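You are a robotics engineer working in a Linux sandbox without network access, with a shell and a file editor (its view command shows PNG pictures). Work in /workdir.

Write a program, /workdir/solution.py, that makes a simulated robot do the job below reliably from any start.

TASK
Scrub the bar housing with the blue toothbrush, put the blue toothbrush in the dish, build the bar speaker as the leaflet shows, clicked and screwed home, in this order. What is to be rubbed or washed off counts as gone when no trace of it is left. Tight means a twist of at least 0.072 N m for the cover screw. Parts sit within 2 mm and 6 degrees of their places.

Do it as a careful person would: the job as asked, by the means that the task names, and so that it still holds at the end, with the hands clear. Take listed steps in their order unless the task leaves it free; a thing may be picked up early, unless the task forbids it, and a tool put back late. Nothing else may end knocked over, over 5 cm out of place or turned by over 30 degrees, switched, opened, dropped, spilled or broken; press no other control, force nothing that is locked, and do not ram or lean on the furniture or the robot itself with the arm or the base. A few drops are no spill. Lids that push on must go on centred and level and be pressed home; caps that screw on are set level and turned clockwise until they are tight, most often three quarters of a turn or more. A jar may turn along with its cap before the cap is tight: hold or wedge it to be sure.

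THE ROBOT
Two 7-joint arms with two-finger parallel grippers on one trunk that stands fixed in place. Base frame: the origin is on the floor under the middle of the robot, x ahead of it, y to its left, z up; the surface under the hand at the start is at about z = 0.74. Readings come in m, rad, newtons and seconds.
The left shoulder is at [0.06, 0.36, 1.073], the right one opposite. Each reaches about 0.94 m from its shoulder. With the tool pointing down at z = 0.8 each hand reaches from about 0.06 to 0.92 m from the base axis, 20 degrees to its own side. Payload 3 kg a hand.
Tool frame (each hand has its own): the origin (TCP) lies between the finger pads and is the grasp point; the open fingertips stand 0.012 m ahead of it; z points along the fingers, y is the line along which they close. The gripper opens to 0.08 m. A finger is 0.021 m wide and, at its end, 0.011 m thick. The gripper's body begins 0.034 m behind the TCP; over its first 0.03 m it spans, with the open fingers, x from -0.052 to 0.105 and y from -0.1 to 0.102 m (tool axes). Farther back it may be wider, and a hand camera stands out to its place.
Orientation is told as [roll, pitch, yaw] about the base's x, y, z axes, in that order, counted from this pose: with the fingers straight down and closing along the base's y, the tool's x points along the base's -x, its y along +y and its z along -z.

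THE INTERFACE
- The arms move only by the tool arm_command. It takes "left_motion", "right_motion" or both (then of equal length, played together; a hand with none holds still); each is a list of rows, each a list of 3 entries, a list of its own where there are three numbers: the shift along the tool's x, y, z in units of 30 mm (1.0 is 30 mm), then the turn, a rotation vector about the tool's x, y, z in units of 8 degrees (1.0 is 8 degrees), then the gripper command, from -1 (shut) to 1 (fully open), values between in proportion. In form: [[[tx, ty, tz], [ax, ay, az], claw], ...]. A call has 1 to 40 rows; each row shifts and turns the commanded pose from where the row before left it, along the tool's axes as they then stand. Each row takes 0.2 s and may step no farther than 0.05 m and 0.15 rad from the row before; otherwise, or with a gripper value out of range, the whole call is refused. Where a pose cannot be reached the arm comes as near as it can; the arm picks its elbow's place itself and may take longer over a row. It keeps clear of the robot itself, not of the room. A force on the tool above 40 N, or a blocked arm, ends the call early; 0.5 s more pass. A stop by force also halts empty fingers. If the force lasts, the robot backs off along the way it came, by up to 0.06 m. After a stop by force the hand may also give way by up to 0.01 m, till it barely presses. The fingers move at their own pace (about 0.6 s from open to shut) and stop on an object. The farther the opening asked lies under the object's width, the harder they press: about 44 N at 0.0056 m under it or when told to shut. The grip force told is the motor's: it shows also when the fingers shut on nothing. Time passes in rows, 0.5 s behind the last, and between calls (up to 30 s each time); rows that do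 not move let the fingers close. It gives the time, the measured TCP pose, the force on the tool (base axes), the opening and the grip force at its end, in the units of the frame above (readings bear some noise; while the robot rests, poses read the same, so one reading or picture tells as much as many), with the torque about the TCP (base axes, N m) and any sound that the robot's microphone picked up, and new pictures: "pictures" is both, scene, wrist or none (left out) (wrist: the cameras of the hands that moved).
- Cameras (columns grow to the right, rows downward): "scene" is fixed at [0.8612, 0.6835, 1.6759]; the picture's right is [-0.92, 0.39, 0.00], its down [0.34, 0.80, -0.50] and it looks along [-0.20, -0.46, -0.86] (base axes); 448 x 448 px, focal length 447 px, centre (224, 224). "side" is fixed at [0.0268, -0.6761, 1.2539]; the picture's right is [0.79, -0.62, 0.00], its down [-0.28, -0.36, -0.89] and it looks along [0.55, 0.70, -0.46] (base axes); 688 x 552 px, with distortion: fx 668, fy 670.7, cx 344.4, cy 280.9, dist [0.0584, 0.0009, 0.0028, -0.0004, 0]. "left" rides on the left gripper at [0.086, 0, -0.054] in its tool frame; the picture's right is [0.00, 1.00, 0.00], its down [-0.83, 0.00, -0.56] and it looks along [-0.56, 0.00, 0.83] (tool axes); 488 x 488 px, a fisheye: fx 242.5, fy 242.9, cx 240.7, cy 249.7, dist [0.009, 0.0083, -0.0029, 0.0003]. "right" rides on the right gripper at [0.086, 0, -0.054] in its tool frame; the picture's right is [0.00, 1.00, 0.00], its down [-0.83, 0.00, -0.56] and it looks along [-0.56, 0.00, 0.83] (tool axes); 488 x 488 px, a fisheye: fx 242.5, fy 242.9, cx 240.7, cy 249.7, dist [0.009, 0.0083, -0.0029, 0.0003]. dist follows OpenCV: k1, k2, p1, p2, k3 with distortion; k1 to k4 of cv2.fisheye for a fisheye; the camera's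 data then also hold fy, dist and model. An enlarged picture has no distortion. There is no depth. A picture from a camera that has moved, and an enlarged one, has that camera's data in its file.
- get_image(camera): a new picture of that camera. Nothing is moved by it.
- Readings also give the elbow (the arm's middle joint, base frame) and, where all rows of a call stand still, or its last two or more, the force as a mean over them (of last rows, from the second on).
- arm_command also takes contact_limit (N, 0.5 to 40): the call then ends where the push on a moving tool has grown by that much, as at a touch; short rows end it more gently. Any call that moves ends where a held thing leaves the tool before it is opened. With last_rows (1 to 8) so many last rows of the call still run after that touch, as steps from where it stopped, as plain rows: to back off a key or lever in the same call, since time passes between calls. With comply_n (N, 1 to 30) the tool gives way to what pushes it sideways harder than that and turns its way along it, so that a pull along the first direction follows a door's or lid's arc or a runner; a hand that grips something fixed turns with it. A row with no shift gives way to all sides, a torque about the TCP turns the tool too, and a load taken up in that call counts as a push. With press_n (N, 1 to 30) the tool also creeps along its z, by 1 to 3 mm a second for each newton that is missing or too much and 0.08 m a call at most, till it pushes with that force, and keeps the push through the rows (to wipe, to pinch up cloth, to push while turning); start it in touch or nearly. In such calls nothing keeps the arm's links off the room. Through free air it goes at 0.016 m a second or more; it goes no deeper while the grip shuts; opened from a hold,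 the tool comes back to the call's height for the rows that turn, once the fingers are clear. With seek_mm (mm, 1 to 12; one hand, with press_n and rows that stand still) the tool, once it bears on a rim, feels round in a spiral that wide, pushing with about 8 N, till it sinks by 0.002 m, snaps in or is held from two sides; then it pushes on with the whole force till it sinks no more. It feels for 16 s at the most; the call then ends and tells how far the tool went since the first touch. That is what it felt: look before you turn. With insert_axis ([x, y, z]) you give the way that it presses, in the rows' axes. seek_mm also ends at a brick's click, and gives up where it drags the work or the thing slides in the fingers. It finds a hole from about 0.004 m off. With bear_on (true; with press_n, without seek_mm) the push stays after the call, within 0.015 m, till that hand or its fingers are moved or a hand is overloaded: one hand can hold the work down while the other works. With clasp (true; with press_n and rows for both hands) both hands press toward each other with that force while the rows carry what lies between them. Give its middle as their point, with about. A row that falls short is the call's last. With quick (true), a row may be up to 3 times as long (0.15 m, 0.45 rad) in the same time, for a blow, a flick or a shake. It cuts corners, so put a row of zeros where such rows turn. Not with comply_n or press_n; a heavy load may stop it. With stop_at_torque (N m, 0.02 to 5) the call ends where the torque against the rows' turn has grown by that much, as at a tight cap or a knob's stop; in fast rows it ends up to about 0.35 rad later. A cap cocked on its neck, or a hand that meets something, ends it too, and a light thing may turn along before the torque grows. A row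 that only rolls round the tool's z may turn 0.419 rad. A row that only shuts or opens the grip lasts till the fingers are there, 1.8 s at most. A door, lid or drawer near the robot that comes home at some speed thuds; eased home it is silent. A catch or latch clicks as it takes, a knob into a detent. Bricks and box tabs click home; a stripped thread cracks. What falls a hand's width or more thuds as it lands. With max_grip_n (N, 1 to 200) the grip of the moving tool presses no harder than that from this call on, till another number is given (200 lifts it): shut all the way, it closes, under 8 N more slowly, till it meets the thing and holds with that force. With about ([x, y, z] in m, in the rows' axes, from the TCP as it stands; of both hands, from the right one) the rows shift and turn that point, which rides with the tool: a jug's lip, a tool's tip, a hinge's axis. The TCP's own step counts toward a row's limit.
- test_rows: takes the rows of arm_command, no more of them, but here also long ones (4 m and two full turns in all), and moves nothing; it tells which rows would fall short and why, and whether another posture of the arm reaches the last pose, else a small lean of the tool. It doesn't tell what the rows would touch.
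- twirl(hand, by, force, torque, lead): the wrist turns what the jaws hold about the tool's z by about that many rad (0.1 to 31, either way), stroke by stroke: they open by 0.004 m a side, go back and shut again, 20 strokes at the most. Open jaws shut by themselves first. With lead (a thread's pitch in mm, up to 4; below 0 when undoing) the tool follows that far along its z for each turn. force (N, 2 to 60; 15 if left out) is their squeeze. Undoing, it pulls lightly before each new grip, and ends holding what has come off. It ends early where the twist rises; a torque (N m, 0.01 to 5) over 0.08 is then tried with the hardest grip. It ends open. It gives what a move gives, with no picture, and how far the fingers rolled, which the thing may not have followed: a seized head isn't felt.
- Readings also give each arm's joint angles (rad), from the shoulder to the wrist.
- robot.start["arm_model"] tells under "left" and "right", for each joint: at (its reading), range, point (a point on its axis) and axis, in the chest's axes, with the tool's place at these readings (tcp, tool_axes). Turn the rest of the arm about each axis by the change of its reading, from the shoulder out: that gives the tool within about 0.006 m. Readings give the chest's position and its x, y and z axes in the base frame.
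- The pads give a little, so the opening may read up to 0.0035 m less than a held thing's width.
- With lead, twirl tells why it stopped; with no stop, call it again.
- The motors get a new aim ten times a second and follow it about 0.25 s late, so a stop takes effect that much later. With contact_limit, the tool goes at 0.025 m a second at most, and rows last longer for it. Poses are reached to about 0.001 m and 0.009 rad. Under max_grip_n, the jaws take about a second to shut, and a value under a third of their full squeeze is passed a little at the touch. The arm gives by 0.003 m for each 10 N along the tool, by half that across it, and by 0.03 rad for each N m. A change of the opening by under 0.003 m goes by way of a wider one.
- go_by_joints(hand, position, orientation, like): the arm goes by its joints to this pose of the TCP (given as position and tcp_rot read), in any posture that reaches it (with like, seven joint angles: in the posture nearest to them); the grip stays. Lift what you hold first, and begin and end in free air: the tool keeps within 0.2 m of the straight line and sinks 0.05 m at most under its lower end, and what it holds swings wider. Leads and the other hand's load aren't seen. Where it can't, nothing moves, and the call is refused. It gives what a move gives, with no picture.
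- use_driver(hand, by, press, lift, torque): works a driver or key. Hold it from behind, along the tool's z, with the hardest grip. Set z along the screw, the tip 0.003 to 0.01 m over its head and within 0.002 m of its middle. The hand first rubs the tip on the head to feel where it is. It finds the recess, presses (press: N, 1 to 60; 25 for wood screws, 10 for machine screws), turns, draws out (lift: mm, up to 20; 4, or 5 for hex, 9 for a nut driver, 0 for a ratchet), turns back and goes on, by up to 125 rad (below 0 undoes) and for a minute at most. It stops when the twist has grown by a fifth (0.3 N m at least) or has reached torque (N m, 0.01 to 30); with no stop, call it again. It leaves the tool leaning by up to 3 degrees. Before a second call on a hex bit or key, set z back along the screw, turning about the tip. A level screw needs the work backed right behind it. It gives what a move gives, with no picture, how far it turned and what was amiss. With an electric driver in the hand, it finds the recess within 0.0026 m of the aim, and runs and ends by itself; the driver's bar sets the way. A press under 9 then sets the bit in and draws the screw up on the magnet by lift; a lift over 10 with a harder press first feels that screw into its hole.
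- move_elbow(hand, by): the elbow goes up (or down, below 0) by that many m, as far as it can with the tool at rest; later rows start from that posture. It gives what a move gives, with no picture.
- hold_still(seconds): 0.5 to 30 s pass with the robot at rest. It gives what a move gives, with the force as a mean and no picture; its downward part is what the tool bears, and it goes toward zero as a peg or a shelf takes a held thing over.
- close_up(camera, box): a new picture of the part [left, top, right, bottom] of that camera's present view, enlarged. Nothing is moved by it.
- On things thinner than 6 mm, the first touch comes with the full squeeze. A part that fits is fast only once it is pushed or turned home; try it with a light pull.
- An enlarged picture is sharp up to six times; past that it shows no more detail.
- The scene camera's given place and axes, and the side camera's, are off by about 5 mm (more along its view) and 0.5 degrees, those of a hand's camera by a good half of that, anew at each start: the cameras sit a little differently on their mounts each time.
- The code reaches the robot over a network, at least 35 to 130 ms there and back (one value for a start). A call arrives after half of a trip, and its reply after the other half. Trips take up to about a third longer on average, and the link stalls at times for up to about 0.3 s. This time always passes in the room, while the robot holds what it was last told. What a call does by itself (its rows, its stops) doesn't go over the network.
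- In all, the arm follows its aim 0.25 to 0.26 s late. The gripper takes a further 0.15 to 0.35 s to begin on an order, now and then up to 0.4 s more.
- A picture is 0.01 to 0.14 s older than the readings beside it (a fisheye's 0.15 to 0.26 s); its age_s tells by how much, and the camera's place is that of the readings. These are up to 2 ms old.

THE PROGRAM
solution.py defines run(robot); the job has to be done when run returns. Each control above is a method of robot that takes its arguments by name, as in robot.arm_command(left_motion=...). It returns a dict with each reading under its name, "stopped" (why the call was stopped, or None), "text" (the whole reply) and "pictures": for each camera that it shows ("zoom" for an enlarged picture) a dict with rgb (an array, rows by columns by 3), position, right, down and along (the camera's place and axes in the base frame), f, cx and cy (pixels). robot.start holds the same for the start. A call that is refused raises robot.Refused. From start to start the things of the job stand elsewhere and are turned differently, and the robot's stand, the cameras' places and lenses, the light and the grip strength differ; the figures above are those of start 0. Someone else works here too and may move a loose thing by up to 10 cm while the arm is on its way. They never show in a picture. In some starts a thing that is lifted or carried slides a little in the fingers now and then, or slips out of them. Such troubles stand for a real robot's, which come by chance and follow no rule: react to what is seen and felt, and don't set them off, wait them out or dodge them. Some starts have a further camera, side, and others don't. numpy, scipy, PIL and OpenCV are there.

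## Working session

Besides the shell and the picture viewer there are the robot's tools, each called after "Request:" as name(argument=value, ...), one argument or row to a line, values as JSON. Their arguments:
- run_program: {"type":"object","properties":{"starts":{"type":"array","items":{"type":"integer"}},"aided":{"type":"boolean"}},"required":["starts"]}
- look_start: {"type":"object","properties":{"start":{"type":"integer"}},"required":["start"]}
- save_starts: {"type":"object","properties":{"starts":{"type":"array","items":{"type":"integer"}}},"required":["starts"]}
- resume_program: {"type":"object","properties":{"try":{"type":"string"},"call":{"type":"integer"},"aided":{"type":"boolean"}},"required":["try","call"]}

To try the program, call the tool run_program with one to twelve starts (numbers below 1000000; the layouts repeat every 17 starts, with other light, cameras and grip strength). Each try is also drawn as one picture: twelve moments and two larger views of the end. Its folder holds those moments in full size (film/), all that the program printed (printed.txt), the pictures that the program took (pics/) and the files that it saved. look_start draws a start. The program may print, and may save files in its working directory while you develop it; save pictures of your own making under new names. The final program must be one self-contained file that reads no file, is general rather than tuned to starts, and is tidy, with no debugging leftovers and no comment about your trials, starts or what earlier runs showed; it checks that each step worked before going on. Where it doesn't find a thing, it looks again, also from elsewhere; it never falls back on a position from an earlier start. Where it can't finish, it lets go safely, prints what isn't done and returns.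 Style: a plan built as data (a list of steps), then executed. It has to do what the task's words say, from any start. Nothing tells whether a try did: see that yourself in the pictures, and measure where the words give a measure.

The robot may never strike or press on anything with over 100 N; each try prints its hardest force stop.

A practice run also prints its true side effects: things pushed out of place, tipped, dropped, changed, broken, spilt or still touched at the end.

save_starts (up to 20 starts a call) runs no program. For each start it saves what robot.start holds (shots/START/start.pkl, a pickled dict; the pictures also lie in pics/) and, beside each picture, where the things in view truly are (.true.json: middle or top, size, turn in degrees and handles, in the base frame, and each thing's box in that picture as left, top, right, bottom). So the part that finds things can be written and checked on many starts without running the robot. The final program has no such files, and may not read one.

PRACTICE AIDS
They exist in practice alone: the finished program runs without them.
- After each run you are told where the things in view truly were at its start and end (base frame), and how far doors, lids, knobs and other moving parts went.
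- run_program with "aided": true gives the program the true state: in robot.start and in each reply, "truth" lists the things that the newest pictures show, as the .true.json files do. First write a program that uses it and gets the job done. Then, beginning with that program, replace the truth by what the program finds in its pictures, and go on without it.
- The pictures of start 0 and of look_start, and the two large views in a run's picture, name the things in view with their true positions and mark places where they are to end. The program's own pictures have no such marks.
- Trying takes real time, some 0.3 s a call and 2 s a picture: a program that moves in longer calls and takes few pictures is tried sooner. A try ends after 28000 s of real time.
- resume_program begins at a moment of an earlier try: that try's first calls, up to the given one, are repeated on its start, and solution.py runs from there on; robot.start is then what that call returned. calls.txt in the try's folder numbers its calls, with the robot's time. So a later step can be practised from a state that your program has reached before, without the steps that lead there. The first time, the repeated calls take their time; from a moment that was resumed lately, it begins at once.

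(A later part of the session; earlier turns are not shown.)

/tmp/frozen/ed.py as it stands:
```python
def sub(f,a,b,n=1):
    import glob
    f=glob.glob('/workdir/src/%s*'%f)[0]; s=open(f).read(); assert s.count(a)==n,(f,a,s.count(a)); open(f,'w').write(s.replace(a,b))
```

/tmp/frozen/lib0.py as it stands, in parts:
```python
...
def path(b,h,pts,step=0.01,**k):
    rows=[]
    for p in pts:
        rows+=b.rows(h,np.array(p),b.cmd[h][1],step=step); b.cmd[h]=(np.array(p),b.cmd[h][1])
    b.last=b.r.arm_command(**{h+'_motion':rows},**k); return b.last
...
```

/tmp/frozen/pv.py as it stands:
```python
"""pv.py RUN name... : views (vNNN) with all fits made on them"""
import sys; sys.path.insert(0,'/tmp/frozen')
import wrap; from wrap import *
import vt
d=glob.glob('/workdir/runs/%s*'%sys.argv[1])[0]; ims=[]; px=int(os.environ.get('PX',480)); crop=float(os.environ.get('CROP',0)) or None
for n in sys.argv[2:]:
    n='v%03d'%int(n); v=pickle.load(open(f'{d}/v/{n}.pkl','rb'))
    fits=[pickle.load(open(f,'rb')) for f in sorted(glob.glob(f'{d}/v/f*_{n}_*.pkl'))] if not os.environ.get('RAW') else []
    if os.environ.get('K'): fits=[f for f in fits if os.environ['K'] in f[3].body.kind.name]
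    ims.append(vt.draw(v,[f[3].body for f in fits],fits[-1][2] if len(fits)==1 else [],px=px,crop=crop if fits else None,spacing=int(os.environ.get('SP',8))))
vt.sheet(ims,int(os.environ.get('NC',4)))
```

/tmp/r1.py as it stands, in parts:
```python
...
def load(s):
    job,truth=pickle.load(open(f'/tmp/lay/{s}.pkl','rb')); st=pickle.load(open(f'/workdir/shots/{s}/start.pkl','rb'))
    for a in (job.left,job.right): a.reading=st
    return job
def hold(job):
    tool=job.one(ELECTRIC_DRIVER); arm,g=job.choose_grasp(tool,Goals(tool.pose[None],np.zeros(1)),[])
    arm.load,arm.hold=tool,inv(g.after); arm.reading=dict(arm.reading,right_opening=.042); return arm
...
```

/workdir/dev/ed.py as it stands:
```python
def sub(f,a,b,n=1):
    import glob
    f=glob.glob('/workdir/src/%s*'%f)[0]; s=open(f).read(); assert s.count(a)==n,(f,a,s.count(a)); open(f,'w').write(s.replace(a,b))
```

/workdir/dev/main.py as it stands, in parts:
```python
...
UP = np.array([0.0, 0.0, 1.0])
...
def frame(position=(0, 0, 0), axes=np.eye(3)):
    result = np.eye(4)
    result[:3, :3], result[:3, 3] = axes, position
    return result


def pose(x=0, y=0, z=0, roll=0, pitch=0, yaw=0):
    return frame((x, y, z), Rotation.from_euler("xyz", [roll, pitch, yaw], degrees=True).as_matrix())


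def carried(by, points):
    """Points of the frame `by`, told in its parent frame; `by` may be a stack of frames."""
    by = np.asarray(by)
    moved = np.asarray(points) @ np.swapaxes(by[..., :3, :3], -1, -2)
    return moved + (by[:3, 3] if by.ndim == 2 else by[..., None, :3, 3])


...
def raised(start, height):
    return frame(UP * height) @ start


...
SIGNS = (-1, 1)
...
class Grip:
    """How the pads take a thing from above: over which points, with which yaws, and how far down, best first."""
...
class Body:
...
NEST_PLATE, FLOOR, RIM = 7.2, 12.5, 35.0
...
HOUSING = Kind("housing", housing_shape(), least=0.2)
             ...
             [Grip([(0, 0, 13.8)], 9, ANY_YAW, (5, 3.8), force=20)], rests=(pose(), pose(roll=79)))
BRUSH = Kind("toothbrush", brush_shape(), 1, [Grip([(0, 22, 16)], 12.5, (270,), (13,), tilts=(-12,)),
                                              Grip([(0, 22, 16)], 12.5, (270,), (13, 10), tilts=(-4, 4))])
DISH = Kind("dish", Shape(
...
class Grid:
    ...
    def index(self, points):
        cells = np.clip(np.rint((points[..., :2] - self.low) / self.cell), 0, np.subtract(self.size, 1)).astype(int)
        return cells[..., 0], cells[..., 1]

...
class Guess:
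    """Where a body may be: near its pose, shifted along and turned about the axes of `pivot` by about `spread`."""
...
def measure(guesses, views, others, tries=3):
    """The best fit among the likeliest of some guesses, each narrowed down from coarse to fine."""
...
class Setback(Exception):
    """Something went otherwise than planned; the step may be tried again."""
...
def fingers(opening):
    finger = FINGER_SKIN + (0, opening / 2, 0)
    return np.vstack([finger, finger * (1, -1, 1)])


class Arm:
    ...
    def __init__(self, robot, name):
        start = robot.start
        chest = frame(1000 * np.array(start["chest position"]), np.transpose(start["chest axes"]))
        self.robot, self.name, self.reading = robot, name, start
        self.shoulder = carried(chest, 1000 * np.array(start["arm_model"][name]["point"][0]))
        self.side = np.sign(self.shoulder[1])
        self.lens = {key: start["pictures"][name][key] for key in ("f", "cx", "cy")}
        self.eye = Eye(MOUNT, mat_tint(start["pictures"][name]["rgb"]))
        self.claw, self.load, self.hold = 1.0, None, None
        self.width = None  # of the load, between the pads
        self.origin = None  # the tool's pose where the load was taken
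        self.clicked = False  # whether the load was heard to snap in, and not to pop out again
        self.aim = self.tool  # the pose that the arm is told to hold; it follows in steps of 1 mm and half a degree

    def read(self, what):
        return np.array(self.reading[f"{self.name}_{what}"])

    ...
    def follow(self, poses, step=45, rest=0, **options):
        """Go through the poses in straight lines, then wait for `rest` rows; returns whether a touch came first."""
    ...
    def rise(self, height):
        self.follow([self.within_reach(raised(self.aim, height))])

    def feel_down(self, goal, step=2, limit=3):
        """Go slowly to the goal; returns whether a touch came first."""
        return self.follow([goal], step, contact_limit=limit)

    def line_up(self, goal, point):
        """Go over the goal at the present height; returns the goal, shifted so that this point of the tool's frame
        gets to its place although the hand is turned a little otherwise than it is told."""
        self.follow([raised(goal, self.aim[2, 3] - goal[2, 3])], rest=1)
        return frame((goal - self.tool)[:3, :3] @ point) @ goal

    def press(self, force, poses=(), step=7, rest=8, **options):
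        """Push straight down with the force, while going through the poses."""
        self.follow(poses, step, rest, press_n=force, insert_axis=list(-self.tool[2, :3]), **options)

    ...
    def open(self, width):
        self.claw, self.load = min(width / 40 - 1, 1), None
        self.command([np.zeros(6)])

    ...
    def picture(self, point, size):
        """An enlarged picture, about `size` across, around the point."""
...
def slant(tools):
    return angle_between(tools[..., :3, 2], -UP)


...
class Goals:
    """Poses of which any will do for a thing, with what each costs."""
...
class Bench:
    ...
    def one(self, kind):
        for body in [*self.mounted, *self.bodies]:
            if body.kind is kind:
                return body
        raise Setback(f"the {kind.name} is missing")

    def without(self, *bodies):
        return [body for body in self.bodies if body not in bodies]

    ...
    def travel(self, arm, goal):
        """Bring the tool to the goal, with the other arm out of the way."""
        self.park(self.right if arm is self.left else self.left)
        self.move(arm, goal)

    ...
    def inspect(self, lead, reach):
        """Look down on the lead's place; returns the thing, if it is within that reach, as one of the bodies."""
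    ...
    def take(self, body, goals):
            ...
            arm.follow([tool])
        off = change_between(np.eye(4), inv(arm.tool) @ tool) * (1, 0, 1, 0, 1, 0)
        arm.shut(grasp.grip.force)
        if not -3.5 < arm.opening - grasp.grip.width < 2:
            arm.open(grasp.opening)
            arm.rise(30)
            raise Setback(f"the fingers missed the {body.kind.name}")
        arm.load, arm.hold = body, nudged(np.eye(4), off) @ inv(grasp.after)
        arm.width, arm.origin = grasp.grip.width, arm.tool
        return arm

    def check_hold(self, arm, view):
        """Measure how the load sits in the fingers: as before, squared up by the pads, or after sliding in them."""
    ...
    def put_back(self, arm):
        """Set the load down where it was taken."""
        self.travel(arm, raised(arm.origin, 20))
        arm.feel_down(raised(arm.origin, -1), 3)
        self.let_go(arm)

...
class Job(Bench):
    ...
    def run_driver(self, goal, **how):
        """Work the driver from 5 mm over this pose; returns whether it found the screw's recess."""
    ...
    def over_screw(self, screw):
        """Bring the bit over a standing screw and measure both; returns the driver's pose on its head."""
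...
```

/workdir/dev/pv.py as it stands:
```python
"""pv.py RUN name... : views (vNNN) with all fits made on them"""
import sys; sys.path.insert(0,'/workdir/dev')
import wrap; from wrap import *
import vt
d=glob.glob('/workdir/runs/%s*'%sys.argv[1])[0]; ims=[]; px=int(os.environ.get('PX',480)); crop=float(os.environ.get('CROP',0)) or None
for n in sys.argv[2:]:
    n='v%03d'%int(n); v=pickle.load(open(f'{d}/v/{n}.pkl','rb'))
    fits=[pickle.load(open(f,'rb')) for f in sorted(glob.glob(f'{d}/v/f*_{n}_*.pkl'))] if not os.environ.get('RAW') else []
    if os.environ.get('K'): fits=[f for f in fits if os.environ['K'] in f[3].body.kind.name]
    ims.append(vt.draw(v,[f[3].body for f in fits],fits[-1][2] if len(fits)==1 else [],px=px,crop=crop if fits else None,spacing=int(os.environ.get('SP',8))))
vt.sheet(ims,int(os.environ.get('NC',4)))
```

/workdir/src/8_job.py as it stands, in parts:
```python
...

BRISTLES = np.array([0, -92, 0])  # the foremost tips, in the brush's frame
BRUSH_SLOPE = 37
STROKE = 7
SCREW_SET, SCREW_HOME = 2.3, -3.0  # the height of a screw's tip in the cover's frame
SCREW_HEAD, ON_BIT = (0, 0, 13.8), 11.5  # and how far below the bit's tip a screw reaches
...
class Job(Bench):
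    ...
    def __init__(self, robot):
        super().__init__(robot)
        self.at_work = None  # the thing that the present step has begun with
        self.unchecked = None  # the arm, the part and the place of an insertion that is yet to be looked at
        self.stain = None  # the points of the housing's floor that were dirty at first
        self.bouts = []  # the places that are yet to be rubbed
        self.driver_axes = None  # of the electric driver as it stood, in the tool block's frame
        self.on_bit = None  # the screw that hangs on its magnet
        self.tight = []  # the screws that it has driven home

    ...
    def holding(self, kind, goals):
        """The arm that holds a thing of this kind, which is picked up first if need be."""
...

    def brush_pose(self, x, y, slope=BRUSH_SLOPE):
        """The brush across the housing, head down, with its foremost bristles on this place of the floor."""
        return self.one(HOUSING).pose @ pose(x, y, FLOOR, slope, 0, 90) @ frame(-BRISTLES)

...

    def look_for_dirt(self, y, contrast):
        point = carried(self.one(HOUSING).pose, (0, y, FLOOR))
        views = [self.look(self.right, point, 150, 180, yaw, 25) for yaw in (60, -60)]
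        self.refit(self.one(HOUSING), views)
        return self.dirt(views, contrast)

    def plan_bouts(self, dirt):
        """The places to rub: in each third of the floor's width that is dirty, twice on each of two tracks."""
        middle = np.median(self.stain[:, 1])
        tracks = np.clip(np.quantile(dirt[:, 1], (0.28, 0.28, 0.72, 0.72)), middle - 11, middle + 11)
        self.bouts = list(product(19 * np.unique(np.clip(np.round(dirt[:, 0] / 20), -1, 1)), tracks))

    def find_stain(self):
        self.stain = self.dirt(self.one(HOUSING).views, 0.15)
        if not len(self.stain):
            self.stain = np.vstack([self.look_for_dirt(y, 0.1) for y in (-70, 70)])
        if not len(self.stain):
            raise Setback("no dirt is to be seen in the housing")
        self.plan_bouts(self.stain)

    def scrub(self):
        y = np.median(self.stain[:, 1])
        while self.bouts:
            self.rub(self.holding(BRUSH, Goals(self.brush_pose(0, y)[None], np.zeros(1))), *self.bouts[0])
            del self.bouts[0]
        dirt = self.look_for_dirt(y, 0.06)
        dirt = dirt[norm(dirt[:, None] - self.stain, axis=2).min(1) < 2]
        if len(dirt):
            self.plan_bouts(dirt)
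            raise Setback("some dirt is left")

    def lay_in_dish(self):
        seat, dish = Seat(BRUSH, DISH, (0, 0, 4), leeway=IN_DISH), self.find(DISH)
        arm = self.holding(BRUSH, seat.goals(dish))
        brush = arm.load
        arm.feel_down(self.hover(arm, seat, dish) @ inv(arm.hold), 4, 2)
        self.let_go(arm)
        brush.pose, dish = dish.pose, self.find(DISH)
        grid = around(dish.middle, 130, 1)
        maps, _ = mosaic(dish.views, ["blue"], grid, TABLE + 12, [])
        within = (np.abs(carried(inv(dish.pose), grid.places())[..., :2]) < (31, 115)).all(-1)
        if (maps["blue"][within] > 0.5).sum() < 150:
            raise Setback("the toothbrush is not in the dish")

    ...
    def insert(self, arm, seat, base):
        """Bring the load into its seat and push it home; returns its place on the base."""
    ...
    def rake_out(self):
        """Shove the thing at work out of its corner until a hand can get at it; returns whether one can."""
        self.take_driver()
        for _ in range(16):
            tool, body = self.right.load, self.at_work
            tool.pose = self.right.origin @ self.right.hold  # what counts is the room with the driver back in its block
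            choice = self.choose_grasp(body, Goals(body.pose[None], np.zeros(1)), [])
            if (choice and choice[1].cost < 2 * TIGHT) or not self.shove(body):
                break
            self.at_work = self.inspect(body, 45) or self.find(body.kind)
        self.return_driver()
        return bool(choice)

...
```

```bash
cd /workdir; grep -E "CELLS|BOUT|SETB|fit tooth|   F |TOUCH" runs/059_start15/log.txt | cut -c1-170
```

```text
  75  165   20   fit toothbrush [810.  129.4  10.    0.3  -0.   -0.1] d [ 0.   0.   0.3  0.2 -0.  -0.1] e0.80 c0.92 o0.93 n1410  v022 v023
  83  180   41   fit toothbrush [621.6 -92.  115.5  51.7  -0.2 -90.1] d [-0.2  0.   0.  -0.   0.3  0.2] e0.72 c0.71 o1.00 n530  v024
  86  187   48    . arm l 15 conta=2 [629.7 -91.9 122. ] [  0.2  40.  179.9] F [-0.1  0.8  0.2] o12.3 q39,39,-1 TOUCH
  87  188   50   F [ 1.3 -0.1  1.8] 0.07 0.0
  88  190   52   F [ 3.  -0.7  5.1] 0.11 0.0
  89  191   54   F [2.3 0.8 5.9] 0.15 -0.2
  90  199   64   F [-0.1  0.5  0. ] 0.01 -4.7
  91  207   77   F [ 0.1  0.1 -0.6] -0.01 -2.1
  93  211   83    . arm l 16 conta=2 [628.3 -90.7 116.7] [  0.3  40.1 179.9] F [0.4 0.6 1.4] o12.3 q41,40,-2 TOUCH
  93  211   83 BOUT -62 10 1.5 52 z 122.0 2.6 retouch 5.3
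  98  225  108 CELLS [[0.24, 0.35, 0.24], [0.31, 0.38, 0.34]]
 103  238  130   fit toothbrush [614.3 -72.6 120.4  58.7  -0.  -89.9] d [ 0.4 -0.  -0.1 -0.3 -0.7  0.2] e0.66 c0.76 o1.00 n530  v026
 106  243  137    . arm l 14 conta=2 [617.5 -74.4 128.5] [ -0.9  45.4 178.6] F [ 0.  -0.1  0.4] o12.3 q36,36,3 TOUCH
 107  245  140   F [1.4 0.2 3.7] 0.05 0.0
 108  246  142   F [1.7 0.3 3.7] 0.05 0.0
 109  247  144   F [ 3.3 -0.2  5.3] 0.01 -0.1
 110  255  157   F [1.8 0.6 3.6] 0.1 -2.4
 111  263  171   F [ 0.2 -0.4  3.1] 0.05 -2.7
 113  266  176    . arm l 16 conta=2 [618.3 -74.7 125.8] [ -0.7  45.4 178.8] F [ 0.1 -0.7  1.3] o12.3 q37,36,2 TOUCH
 113  266  176 BOUT -44 10 2 58 z 128.5 3.0 retouch 2.7
 118  280  195 CELLS [[0.07, 0.32, 0.21], [0.01, 0.12, 0.31]]
```

```bash
cd /workdir && export OMP_NUM_THREADS=1 && python3 - <<'E'
import sys; sys.path.insert(0,'dev')
from ed import sub
s=open('src/8_job.py').read()
a=s.index('    def brush_pose'); b=s.index('    def look_for_dirt')
s=s[:a]+'''    def brush_pose(self, y):
        """The brush across the housing, head down and toward the robot, with its foremost bristles on the floor."""
        return self.one(HOUSING).pose @ pose(0, y, FLOOR, BRUSH_SLOPE, 0, -90) @ frame(-BRISTLES)

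    def rub(self, arm, y):
        """One bout of strokes across the floor. Only those with the head leading press: the others would turn the
        brush in the fingers."""
        goal, ahead = self.brush_pose(y), -self.one(HOUSING).pose[:3, 0]
        if slant(goal @ inv(arm.hold)) > 66:
            self.put_back(arm)
            raise Setback("the toothbrush has turned too far in the fingers")
        self.travel(arm, raised(goal, 30) @ inv(arm.hold))
        self.check_hold(arm, arm.picture(carried(arm.load.pose, (0, -20, 12)), 130))
        tool = arm.line_up(goal @ inv(arm.hold), carried(arm.hold, BRISTLES))
        if arm.feel_down(raised(tool, 5), 5) or not arm.feel_down(raised(tool, -6), 1, 2):
            arm.rise(20)
            raise Setback("the bristles do not meet the floor where they should")
        arm.follow([frame(ahead * far + UP * high) @ arm.aim for far, high in [(0, 4), *STROKE * 12, (0, 20)]])

'''+s[b:]
a=s.index('    def plan_bouts'); b=s.index('    def lay_in_dish')
s=s[:a]+'''    def plan_bouts(self, dirt):
        """The tracks to rub: twice each half of the stain in which there is dirt."""
        middle = np.median(self.stain[:, 1])
        self.bouts = [middle + 9 * side for side in SIGNS if (side * (dirt[:, 1] - middle) > -3).any()] * 2

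    def find_stain(self):
        dirt = self.dirt(self.one(HOUSING).views, 0.15)
        if len(dirt) < 100:
            dirt = np.vstack([self.look_for_dirt(y, 0.1) for y in (-70, 70)])
        if not len(dirt):
            raise Setback("no dirt is to be seen in the housing")
        self.stain = dirt[(np.abs(dirt - np.median(dirt, axis=0)) < (33, 24, 1)).all(1)]
        self.plan_bouts(self.stain)

    def scrub(self):
        y = np.median(self.stain[:, 1])
        while self.bouts:
            self.rub(self.holding(BRUSH, Goals(self.brush_pose(y)[None], np.zeros(1))), self.bouts[0])
            del self.bouts[0]
        dirt = self.look_for_dirt(y, 0.06)
        dirt = dirt[norm(dirt[:, None] - self.stain, axis=2).min(1) < 2]
        if len(dirt):
            self.plan_bouts(dirt)
            raise Setback("some dirt is left")

'''+s[b:]
open('src/8_job.py','w').write(s)
sub('8','''BRISTLES = np.array([0, -92, 0])  # the foremost tips, in the brush's frame
BRUSH_SLOPE = 37
STROKE = 7
''','''BRISTLES = np.array([0, -94, -2])  # the foremost tips, in the brush's frame
BRUSH_SLOPE = 57  # at which the floor's push and its drag balance about the pads
STROKE = [(-25, 3), (-25, 3), (-25, -2.2), (-25, -2.2), (-8, -2.2), (8, -2.2), (25, -2.2), (26, 4)]  # ahead and up
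''')
sub('8',"self.bouts = []  # the places that are yet to be rubbed","self.bouts = []  # the tracks that are yet to be rubbed")
sub('8',"tool.pose = self.right.origin @ self.right.hold  # what","tool.pose = self.right.origin  # what")
sub('2','''Grip([(0, 22, 16)], 12.5, (270,), (13,), tilts=(-12,)),''','''Grip([(0, 30, 16)], 12.5, (270,), (13,), tilts=(-12,)),''')
sub('2','''Grip([(0, 22, 16)], 12.5, (270,), (13, 10)''','''Grip([(0, 30, 16)], 12.5, (270,), (13, 10)''')
sub('5',"self.origin = None  # the tool's pose where the load was taken","self.origin = None  # the load's pose where it was taken")
sub('7',"arm.width, arm.origin = grasp.grip.width, arm.tool\n","arm.width, arm.origin = grasp.grip.width, arm.tool @ arm.hold\n")
sub('7','''        self.travel(arm, raised(arm.origin, 20))
        arm.feel_down(raised(arm.origin, -1), 3)
''','''        tool = arm.origin @ inv(arm.hold)
        self.travel(arm, raised(tool, 20))
        arm.feel_down(raised(tool, -2), 3)
''')
E
bash dev/build.sh; python3 dev/check.py; grep -n "origin" src/*.py; W=200 dev/lgm 054_start14 19 19 | head -60 | cut -c1-260
```

```text
long lines []
src/1_geometry.py:45:    """A pose shifted by change[:3] and turned about its own origin by the rotation vector change[3:]."""
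src/4_vision.py:323:    """The pose in which the kind lies so on z = 0, with its middle over the origin."""
src/5_arms.py:49:        self.origin = None  # the load's pose where it was taken
src/7_bench.py:284:        arm.width, arm.origin = grasp.grip.width, arm.tool @ arm.hold
src/7_bench.py:326:        tool = arm.origin @ inv(arm.hold)
src/8_job.py:359:            tool.pose = self.right.origin  # what counts is the room with the driver back in its block
 115 252 699 STEP 19 set a cover screw
 116 261 707 . arm l 26 [514.3 613.5 307.3] [-0.3 0. -0.3] F [ 0.5 -0.2 -0.3] o58.5 q-11,-3,-18 
 117 265 711 . arm r 15 [ 802. -242.8 200.7] [ -0.4 8.3 104.9] F [-1.3 0.5 0.3] o80.3 q8,44,5 
 119 267 714 pic v033 right
 119 267 717 search screw | [ 820.7 -318.6 0. 0. 0. 0. ] e0.81 c0.80 q0.70 v033
 119 267 719 grasp screw right none
 119 267 720 grasp screw left none
 120 278 728 . arm r 22 [ 765.4 -311.2 291.3] [ 0.3 -6. -59.8] F [-0.3 0.3 0.4] o80.3 q24,31,-24 
 122 279 731 pic v034 right
 123 283 734 . arm r 13 [ 760.8 -328.3 290.9] [-0.1 -6.4 30.2] F [-0.8 -0.5 -1. ] o80.3 q8,26,-7 
 125 284 737 pic v035 right
 125 284 737 fit tool block [ 769.5 -365.7 -0. -0. 0.1 -0.1] d [-1. -0.6 0. -0. -0. -0.1] e0.53 c0.93 o1.00 n1755 v034 v035
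 125 284 738 fit electric driver [ 769.7 -323. 6. -0.1 -0.3 -0. ] d [ 0.2 0.7 0.1 -0.1 -0.5 0.1] e0.76 c0.82 o1.00 n1845 v034 v035
 125 284 739 grasp electric driver right [ 0. 0. 191. 0. -0. 90.] open 51 cost 2.4
 126 288 741 . arm r 1 [ 760.9 -328.2 290.7] [-0.1 -6.4 30.1] F [ 0.7 -0.1 -0.3] o50.8 q8,26,-7 
 127 290 743 . arm r 9 [ 769.6 -323.1 254.4] [-0.4 0.1 89.8] F [ 0.7 -0.5 -0.6] o50.8 q1,33,2 
 128 292 744 . arm r 4 conta=6 [ 769. -322.3 237.4] [-0.5 0.1 89.8] F [ 0.5 -0.3 -0.5] o50.8 q1,33,2 
 130 293 747 pic v036 right
 130 293 749 fit electric driver [ 770.6 -322.7 6.4 -0.1 -0.6 0.1] d [ 0.8 0.3 0.3 0. -0.3 0.2] e0.75 c0.76 o0.88 n3061 v034 v035 v036
 131 296 751 . arm r 1 [ 768.4 -322.4 226.5] [-0.7 0. 90.2] F [0.6 0.5 0.1] o50.8 q1,34,2 
 132 298 752 . arm r 6 conta=4 [ 769. -322.7 196.7] [-0.8 0. 90.3] F [ 0.2 0.3 -0.4] o50.8 q1,36,2 
 133 300 754 . arm r 1 [ 769.1 -322.8 197. ] [-0.8 0. 90.3] F [-0.2 -0.4 0.2] o42.0 q1,36,2 
 135 304 761 . arm r 7 [ 821.5 -319.8 277.3] [-0.2 0.1 89.9] F [-0.4 0.1 -3.2] o42.0 q1,45,3 
 136 307 767 . arm r 14 conta=6 [ 821.7 -317.3 212.4] [-0.2 0.1 89.9] F [-0.3 -0.5 -3.7] o42.0 q1,47,3 
 138 309 771 pic v037 right
 140 310 775 pic v038 right
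 140 310 776 fit electric driver [ 821.5 -317.6 22.1 -0.3 -0. -0.3] d [-0.7 -0.1 0.1 -0.1 0.2 -0.2] e0.77 c0.59 o1.00 n2901 v037 v038
 140 310 776 fit screw [ 820.6 -318.1 0. 0.6 -0. -0. ] d [-0.1 0.4 0. 0.6 -0. 0. ] e0.74 c0.66 o1.00 n342 v037
 141 312 779 . arm r 2 [ 820.4 -318.8 213. ] [-0.2 0.1 89.9] F [-0.1 0.2 -3.6] o41.8 q1,47,3 
 142 313 780 . arm r 2 [ 820.3 -317.5 208.9] [-0.2 0.1 89.9] F [ 0.9 0.6 -3.4] o41.8 q1,47,3 
 143 407 910 . use r 0 [ 819.7 -317. 203.9] [-0.4 -0.3 75.7] F [ 0.8 -0.8 -2.8] o41.8 q2,47,2 turned: 0.0 stopped: the bit has found no recess
 144 408 912 . arm r 1 [ 819.5 -316.9 218.8] [-0.4 -0.3 75.7] F [-0.1 -0.1 -3.6] o41.8 q2,46,2 
 146 409 916 pic v039 right
 146 409 916 fit screw [ 821.8 -315.1 17.6 -0.2 -0.3 -14.5] d [ 1.4 1.1 0.6 -0.3 -0. -0. ] e0.44 c0.38 o1.00 n232 BAD v039
 146 409 916 SETBACK the screw has not come up on the bit
 147 412 920 . arm r 7 [ 769.4 -323. 275.6] [-0.1 0. 90.2] F [ 0.2 0.2 -3.9] o41.8 q-1,32,5 
 148 413 921 . arm r 2 conta=6 [ 770.7 -324.6 267.6] [-0.1 -0.2 90.2] F [-0.9 1.1 -1.6] o41.8 q-1,32,5 
 150 414 924 pic v040 right
 150 414 925 fit electric driver [ 771.3 -323.6 76.9 0.4 -0.1 -0. ] d [ 0.5 0.5 -0.1 0.2 -0.1 -0.1] e0.75 c0.63 o1.00 n1185 v040
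 150 414 925 fit tool block [ 770.3 -365.7 -0. -0. 0.1 -0.1] d [0.8 0. 0. 0. 0. 0. ] e0.78 c0.94 o1.00 n755 v040
 151 416 927 . arm r 2 [ 771. -325.3 267.1] [-0.2 -0.4 90.2] F [ 0.7 0.7 -0.8] o41.8 q-1,32,5 
 152 417 929 . arm r 2 conta=3 [ 771.4 -325.2 266.5] [-0.2 -0.2 90.2] F [ 0.3 -0.4 -4.1] o41.8 q-1,33,5 TOUCH
 153 420 931 . arm r 8 press=3 [ 772.3 -324.7 258.8] [ 0.3 -0.3 90.2] F [-0.1 1. 1.4] o41.8 q-1,34,5 
 154 436 953 . arm r 8 press=3 seek_=3 [ 769.9 -324.7 258.8] [-0.3 -0.3 89.3] F [1.3 1.5 1.3] o41.8 q-1,33,5 the right tool went since the first touch: [-0.0022, -0.0001, 0.0]
 155 453 976 . arm r 8 press=3 seek_=3 [ 768.9 -326.5 259. ] [-0.5 -0.6 91.2] F [ 2.3 1.9 -0.5] o41.8 q-2,32,6 the right tool went since the first touch: [-0.0011, -0.0016, 0.0001]
 157 455 979 . arm r 1 [ 768.6 -326.6 259. ] [-0.5 -0.6 90.1] F [2.2 0.8 0.3] o41.8 q-2,32,6 
 158 456 980 . arm r 1 [ 767.3 -326.4 267.3] [ 0.5 0. 90.2] F [ 0. 1.2 -3. ] o41.8 q-2,32,6 
 159 458 982 . arm r 5 [ 771.3 -324. 276.5] [-0.1 -0.2 90.2] F [-1.1 -1.2 -2.6] o41.8 q-2,32,6 
 160 459 984 . arm r 3 conta=6 [ 770.7 -324.5 266.8] [-0.1 -0.2 90.2] F [ 0.8 0.4 -3.2] o41.8 q-2,32,6 
 162 460 987 pic v041 right
 162 460 987 fit electric driver [ 771.6 -322.2 76.6 0.6 -0.3 0.2] d [ 0.5 1.1 -0.1 0.4 -0.1 0.2] e0.77 c0.63 o1.00 n1189 v041
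 162 460 987 fit tool block [ 770.3 -365.6 -0. -0. 0.1 -0.1] d [ 0. 0.1 0. 0. -0. 0. ] e0.77 c0.94 o1.00 n775 v041
 163 462 989 . arm r 2 [ 770.1 -323.5 266.8] [-0.2 0.3 90.2] F [ 0.3 -0.1 -3.7] o41.8 q-1,32,6 
 164 463 990 . arm r 2 conta=3 [ 769. -324. 262.8] [-0.3 0.3 90.2] F [-0.2 -0.5 -3.9] o41.8 q-1,32,6 
 165 464 991 . arm r 35 conta=3 [ 769.5 -323.8 259. ] [-0.3 0.2 90.2] F [-0.3 0.5 -2.8] o41.8 q-2,33,6 TOUCH
 166 467 994 . arm r 8 press=3 [ 769.3 -323.8 258.9] [-0.4 0.2 90.2] F [0. 0.5 0.2] o41.8 q-2,32,6 
 167 483 1016 . arm r 8 press=3 seek_=3 [ 768.2 -320.9 258.6] [-0.6 1. 89.1] F [ 0.3 -1.5 -0.6] o41.8 q-1,32,6 the right tool went since the first touch: [-0.0009, 0.0027, -0.0001]
 168 500 1039 . arm r 8 press=3 seek_=3 [ 771.2 -321.2 259.1] [ 0.2 0.5 91.6] F [-0.7 -0.3 -0.5] o41.8 q-2,33,7 the right tool went since the first touch: [0.0028, -0.0003, 0.0002]
 170 502 1042 . arm r 1 [ 770.6 -321.5 268.1] [-0.2 0.4 90.6] F [-0.1 -0.1 -2.4] o41.8 q-2,32,7 
 171 504 1045 . arm r 5 [ 770.9 -323.4 277. ] [ 0.3 0.6 90.1] F [ 0.3 0.2 -2.5] o41.8 q-2,32,7 
```

```bash
cd /workdir && export OMP_NUM_THREADS=1 && PX=520 NC=3 RAW=1 python3 dev/pv.py 054_start14 37 39 40
```

```text
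(no output)
```

View /tmp/a.png

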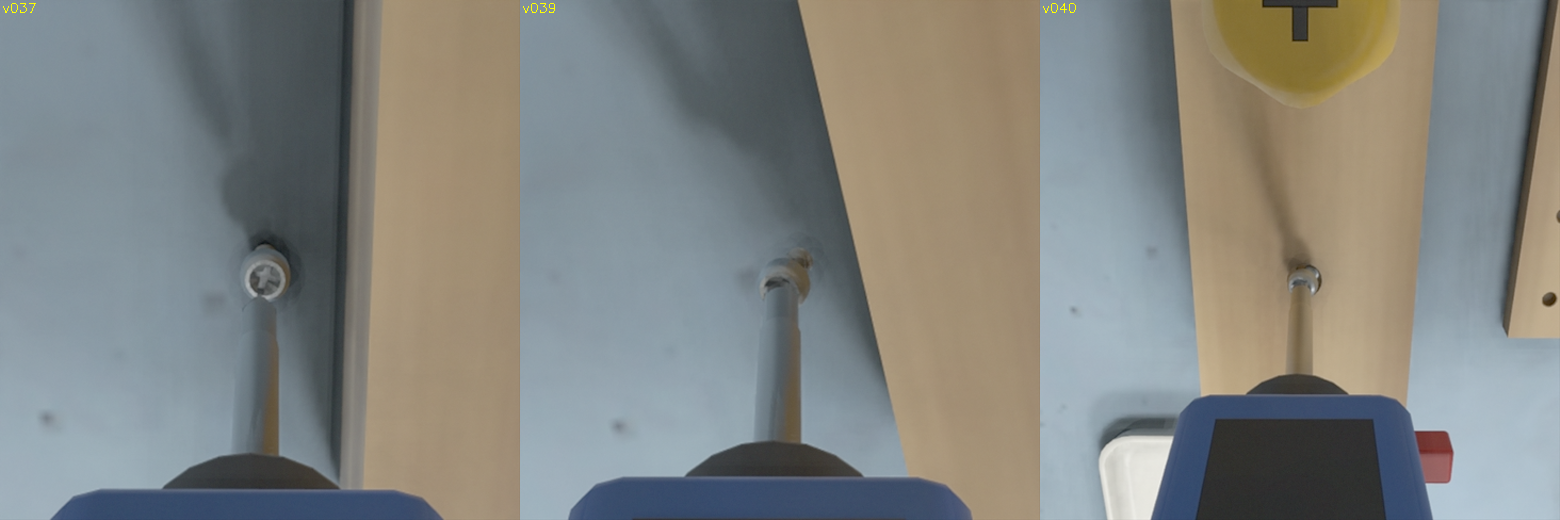

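```bash
cd /workdir && export OMP_NUM_THREADS=1 && python3 - <<'E'
import sys; sys.path.insert(0,'dev')
from ed import sub
sub('8','''        screw.views = ()
        self.run_driver(self.over_screw(screw), by=1, press=4, lift=20)
        hanging = Body(SCREW, arm.load.pose @ pose(z=-ON_BIT))
        fit = measure([Guess(hanging, (1.5, 1.5, 1.5, 4, 4, 0))], [arm.picture(hanging.middle, 70)], [arm.load])
        if not fit.good:
            raise Setback("the screw has not come up on the bit")
        self.bodies, self.on_bit = self.without(screw), screw
''','''        tool = arm.line_up(self.over_screw(screw) @ inv(arm.hold), arm.hold[:3, 3])
        arm.feel_down(raised(tool, -4), 1.5)
        arm.picture(arm.load.pose[:3, 3], 70)
        arm.follow([raised(arm.aim, 20)], 5)
        arm.picture(arm.load.pose[:3, 3], 70)
        if self.inspect(screw, 20):
            raise Setback("the screw has not come up on the bit")
        self.on_bit = screw
''')
E
dev/go 054_start14 19 "last=19,cap=420"
```

```text
054_start14 call 115
```

Request:
resume_program(
  try="054_start14",
  call=115,
)

```text
start 14: the program ran to its end; ended at 395 s after 76 calls; force stops 0; side effects: none; picture: runs/060_start14/film.png
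truly, at the start (base frame, m): blue toothbrush middle [0.81, 0.129, 0.758], turned -90.0 degrees; bar housing middle [0.565, -0.03, 0.764], turned -90.0 degrees; bar dish top [0.825, -0.115, 0.744], turned -90.0 degrees; bar cover middle [0.701, -0.004, 0.754], turned -94.0 degrees; driver gasket middle [0.53, 0.361, 0.752], turned -90.0 degrees; bar driver middle [0.677, 0.423, 0.753], turned -138.0 degrees; bass tube middle [0.84, 0.311, 0.755], turned 23.0 degrees; driver gasket middle [0.533, 0.271, 0.752], turned -92.0 degrees; bar driver middle [0.861, 0.397, 0.753], turned -109.0 degrees; bass tube middle [0.586, 0.21, 0.755], turned 83.0 degrees; bar battery middle [0.57, -0.578, 0.749], turned -105.0 degrees; main board middle [0.558, -0.498, 0.747], turned -76.0 degrees; driver clamp middle [0.669, 0.301, 0.751], turned -39.0 degrees; rubber foot middle [0.574, -0.394, 0.747], turned 78.0 degrees; driver clamp middle [0.565, 0.441, 0.751], turned -179.0 degrees; rubber foot middle [0.48, -0.318, 0.747], turned -157.0 degrees
truly, at the end (base frame, m): blue toothbrush middle [0.81, 0.129, 0.758], turned -90.0 degrees; bar housing middle [0.564, -0.029, 0.764], turned -90.0 degrees; bar dish top [0.825, -0.115, 0.744], turned -90.0 degrees; bar cover middle [0.565, -0.029, 0.785], turned -90.0 degrees; driver gasket middle [0.53, 0.361, 0.752], turned -90.0 degrees; bar driver middle [0.677, 0.423, 0.753], turned -138.0 degrees; bass tube middle [0.84, 0.311, 0.755], turned 23.0 degrees; driver gasket middle [0.533, 0.271, 0.752], turned -92.0 degrees; bar driver middle [0.861, 0.397, 0.753], turned -109.0 degrees; bass tube middle [0.586, 0.21, 0.755], turned 83.0 degrees; bar battery middle [0.57, -0.578, 0.749], turned -105.0 degrees; main board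 middle [0.558, -0.498, 0.747], turned -76.0 degrees; driver clamp middle [0.669, 0.301, 0.751], turned -39.0 degrees; rubber foot middle [0.574, -0.394, 0.747], turned 78.0 degrees; driver clamp middle [0.565, 0.441, 0.751], turned -179.0 degrees; rubber foot middle [0.48, -0.318, 0.747], turned -157.0 degrees
calls 191 sim 394.9 real 405
```

```bash
cd /workdir; W=200 dev/lgm 060 19 19 | sed -n '24,75p' | cut -c1-260
```

```text
 137 303 270 . arm r 13 conta=6 [ 820.1 -317.2 211.5] [-0.1 -0.1 89.9] F [ 0.5 -0.2 -3.1] o41.8 q1,47,3 
 139 305 274 pic v037 right
 141 306 278 pic v038 right
 141 306 278 fit electric driver [ 820.4 -317.5 20.3 -0.3 -0.1 -0.3] d [-0. -0.1 -0.4 -0.3 -0. -0.2] e0.77 c0.59 o1.00 n2867 v037 v038
 141 306 278 fit screw [ 820.7 -318.3 0. 0.6 -0.1 -0. ] d [-0.1 0.1 0. 0.6 -0.1 -0. ] e0.71 c0.71 o1.00 n332 v037
 142 308 281 . arm r 2 [ 820.1 -319.8 211.3] [ 0.1 -0.5 89.9] F [-0.5 0.7 -2.8] o41.8 q1,47,3 
 143 310 284 . arm r 8 conta=3 [ 820.6 -319.7 203.6] [ 0.1 -0.5 89.9] F [-0.2 0.2 -2.5] o41.8 q1,47,3 TOUCH
 145 312 287 pic v039 right
 146 314 290 . arm r 5 [ 820.6 -319.9 223.6] [ 0.1 -0.5 89.9] F [ 0.6 0.4 -2.4] o41.8 q1,46,3 
 148 315 293 pic v040 right
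 149 318 298 . arm r 8 [ 800.4 -243.2 301.5] [ 0. 7.9 105. ] F [-0.1 1.4 -2.7] o41.8 q8,40,4 
 151 320 301 pic v041 right
 151 320 305 search screw | [ 823. -318.6 2. 0.5 -7.8 -0. ] e0.71 c0.82 q0.54 v041
 151 320 305 SETBACK the screw has not come up on the bit
 152 325 311 . arm r 4 [ 770.5 -324.4 276.9] [-0.1 -0.3 90.3] F [ 0.5 0.2 -4.1] o41.8 q0,32,4 
 153 326 313 . arm r 3 conta=6 [ 770.2 -324.6 266.5] [ 0. -0.3 90.3] F [ 0.6 0.4 -3.6] o41.8 q-0,32,4 
 155 327 317 pic v042 right
 155 327 317 fit electric driver [ 770.4 -323.4 76. 0.2 -0.1 0.1] d [-0.1 0.6 -0.1 0.3 0. -0. ] e0.76 c0.57 o1.00 n1173 v042
 155 327 318 fit tool block [ 770.2 -364.9 -0. -0. 0.1 -0.1] d [ 0.7 0.7 0. 0. -0. 0.1] e0.76 c0.92 o1.00 n760 v042
 156 329 320 . arm r 2 [ 770.7 -323.3 266.4] [-0.1 -0.3 90.3] F [-1.1 0.7 -3.7] o41.8 q0,33,4 
 157 330 322 . arm r 2 conta=3 [ 770. -323.7 262.7] [ 0. -0.3 90.3] F [ 0.4 -0.2 -3.5] o41.8 q0,32,4 
 158 338 333 . arm r 35 conta=3 [ 770.2 -323.9 197.8] [ 0. -0.3 90.3] F [-0.2 0.7 -2.1] o41.8 q-0,36,4 TOUCH
 159 340 337 . arm r 8 press=3 [ 769.7 -323.9 197.8] [-0.2 -0.3 90.3] F [ 0.2 -0.3 -0.2] o41.8 q-0,36,4 
 161 342 340 . arm r 1 [ 769.9 -323.9 196.5] [ 0.3 -0.2 90.3] F [-0.5 -0.3 0. ] o44.9 q-0,37,4 
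 162 343 342 . arm r 2 [ 770.1 -324.3 248.2] [ 0.3 -0.2 90.3] F [-0.1 -0.8 -0.5] o44.9 q-0,33,4 
 163 346 345 . arm r 11 [ 632.6 -265.1 92.9] [ 0.4 24. 90.2] F [-0.9 0.1 1.2] o44.9 q16,30,-2 
 165 348 347 pic v043 right
 165 348 352 search screw | [ 633.2 -319.8 0. -0. -0. 0. ] e0.77 c0.86 q0.69 v043
 165 348 353 grasp screw right [ -3.4 0.9 20.8 0. 0. -15. ] open 19 cost 1.1
 165 348 354 grasp screw right [ -3.4 0.9 20.8 0. 0. -15. ] open 19 cost 1.1
 166 356 358 . arm r 1 [ 632.5 -265.1 93. ] [ 0.3 24.4 90.2] F [-0.5 0. -0.2] o18.7 q16,30,-2 
 167 360 361 . arm r 15 [ 629.6 -319.6 61.3] [ -0.5 0.1 -15. ] F [-0.7 0.6 -0.2] o18.7 q11,30,-6 
 169 361 364 pic v044 right
 169 361 365 fit screw [ 633.9 -320.2 -0. -0. 0. -0. ] d [ 0.6 -0.3 -0. -0. 0. -0. ] e0.68 c0.79 o1.00 n1209 v043 v044
 170 363 367 . arm r 1 [ 630.1 -319.7 50.9] [ -0.5 0.1 -15. ] F [ 0.4 -0.2 -0.1] o18.7 q11,31,-6 
 171 365 369 . arm r 7 conta=4 [ 629.8 -319.6 20.9] [ -0.5 0. -14.9] F [0.6 0.5 0.8] o18.7 q10,36,-6 
 172 367 370 . arm r 1 [ 629.8 -319.6 20.8] [ -0.5 0. -14.9] F [0.3 0.2 0.3] o8.1 q10,36,-6 
 174 370 374 . arm r 8 [ 521.9 -210.7 96. ] [-0.2 0.4 0.2] F [ 0.1 -0.5 0.2] o8.1 q20,15,-2 
 175 372 377 . arm r 4 conta=6 [ 522.2 -211.4 76.4] [-0.2 0.5 0.1] F [-0.2 0.8 -0.7] o8.1 q20,18,-2 
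 177 373 380 pic v045 right
 177 373 380 fit screw [ 526.9 -211.4 55.7 -0.2 -0.2 15.2] d [ 0.8 0.1 0.1 0.1 -0.6 0. ] e0.81 c0.71 o1.00 n312 v045
 177 373 380 fit cover [564.4 -29.2 31.8 0. 0. -0.2] d [ 0.1 1. -0. 0. 0. -0.2] e0.54 c0.89 o1.00 n1805 v045
 178 375 382 . arm r 2 [ 520.7 -210.9 76.6] [-0.4 1. 0.2] F [-0.2 1.2 0.1] o8.1 q20,18,-2 
 179 376 383 . arm r 6 conta=3 [ 520.7 -209.8 62.1] [-0.4 0.9 0.1] F [-0.7 0.1 -0.8] o8.1 q20,20,-2 
 180 378 385 . arm r 5 conta=3 [ 520.8 -209.7 58.7] [-0.4 1. 0.2] F [0.2 0.2 0.2] o8.1 q20,21,-1 TOUCH
 181 380 387 . arm r 8 press=2 [ 521. -209.7 58.6] [-0.4 0.9 0.2] F [0.1 0. 2.2] o8.1 q20,21,-1 
 182 383 392 . arm r 8 press=2 seek_=3 [ 521.6 -209.8 53.3] [-0.4 0.9 0.2] F [1.5 0.2 0.1] o8.1 q20,22,-1 the right tool went since the first touch: [0.0006, -0.0001, -0.0052] stopped in row 8 (right 
 184 386 394 . arm r 1 [ 521.6 -209.8 53.3] [-0.4 1. 0.2] F [-0.1 0.9 -0.2] o11.4 q20,22,-1 
 185 387 395 . arm r 2 [ 521.1 -209.6 105.8] [-0.4 0.9 0.2] F [ 0.8 -0.2 -0.3] o11.4 q20,14,-2 
 186 389 397 . arm r 9 [ 532.7 -197.5 124.2] [ -0.2 -11.1 60.2] F [ 0.5 -0.4 0.5] o11.4 q3,12,16 
 188 391 400 pic v046 right
 189 393 401 . arm r 7 [ 554.2 -161.1 101.3] [-0.2 23.8 60. ] F [ 0.1 -0.5 0.3] o11.4 q22,28,4 
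```

```bash
cd /workdir && export OMP_NUM_THREADS=1 && PX=420 NC=4 RAW=1 python3 dev/pv.py 060 37 39 40 41
```

```text
(no output)
```

View /tmp/a.png

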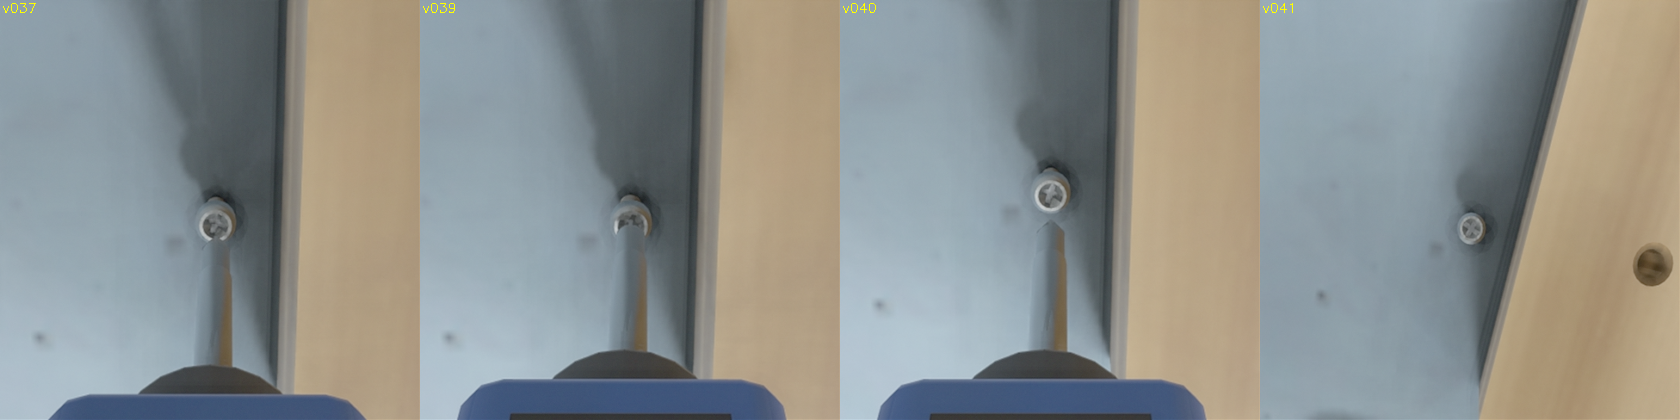

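```bash
cd /workdir && export OMP_NUM_THREADS=1 && python3 - <<'E'
import sys; sys.path.insert(0,'dev')
from ed import sub
sub('8','''        arm.feel_down(raised(tool, -4), 1.5)
        arm.picture(arm.load.pose[:3, 3], 70)
''','''        arm.feel_down(raised(tool, -4), 1.5)
        arm.press(4, [arm.aim @ arm.hold @ pose(yaw=yaw) @ inv(arm.hold) for yaw in (0, 0, 30, -30, 0)], rest=3)
        arm.picture(arm.load.pose[:3, 3], 70)
''')
E
dev/go 054_start14 19 "last=19,cap=420"
```

```text
054_start14 call 115
```

Request:
resume_program(
  try="054_start14",
  call=115,
)

```text
start 14: the program ran to its end; ended at 397 s after 77 calls; force stops 0; side effects: none; picture: runs/061_start14/film.png
truly, at the start (base frame, m): blue toothbrush middle [0.81, 0.129, 0.758], turned -90.0 degrees; bar housing middle [0.565, -0.03, 0.764], turned -90.0 degrees; bar dish top [0.825, -0.115, 0.744], turned -90.0 degrees; bar cover middle [0.701, -0.004, 0.754], turned -94.0 degrees; driver gasket middle [0.53, 0.361, 0.752], turned -90.0 degrees; bar driver middle [0.677, 0.423, 0.753], turned -138.0 degrees; bass tube middle [0.84, 0.311, 0.755], turned 23.0 degrees; driver gasket middle [0.533, 0.271, 0.752], turned -92.0 degrees; bar driver middle [0.861, 0.397, 0.753], turned -109.0 degrees; bass tube middle [0.586, 0.21, 0.755], turned 83.0 degrees; bar battery middle [0.57, -0.578, 0.749], turned -105.0 degrees; main board middle [0.558, -0.498, 0.747], turned -76.0 degrees; driver clamp middle [0.669, 0.301, 0.751], turned -39.0 degrees; rubber foot middle [0.574, -0.394, 0.747], turned 78.0 degrees; driver clamp middle [0.565, 0.441, 0.751], turned -179.0 degrees; rubber foot middle [0.48, -0.318, 0.747], turned -157.0 degrees
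truly, at the end (base frame, m): blue toothbrush middle [0.81, 0.129, 0.758], turned -90.0 degrees; bar housing middle [0.564, -0.029, 0.764], turned -90.0 degrees; bar dish top [0.825, -0.115, 0.744], turned -90.0 degrees; bar cover middle [0.564, -0.029, 0.785], turned -90.0 degrees; driver gasket middle [0.53, 0.361, 0.752], turned -90.0 degrees; bar driver middle [0.677, 0.423, 0.753], turned -138.0 degrees; bass tube middle [0.84, 0.311, 0.755], turned 23.0 degrees; driver gasket middle [0.533, 0.271, 0.752], turned -92.0 degrees; bar driver middle [0.861, 0.397, 0.753], turned -109.0 degrees; bass tube middle [0.586, 0.21, 0.755], turned 83.0 degrees; bar battery middle [0.57, -0.578, 0.749], turned -105.0 degrees; main board middle [0.558, -0.498, 0.747], turned -76.0 degrees; driver clamp middle [0.669, 0.301, 0.751], turned -39.0 degrees; rubber foot middle [0.574, -0.394, 0.747], turned 78.0 degrees; driver clamp middle [0.565, 0.441, 0.751], turned -179.0 degrees; rubber foot middle [0.48, -0.318, 0.747], turned -157.0 degrees
calls 192 sim 397.2 real 180
```

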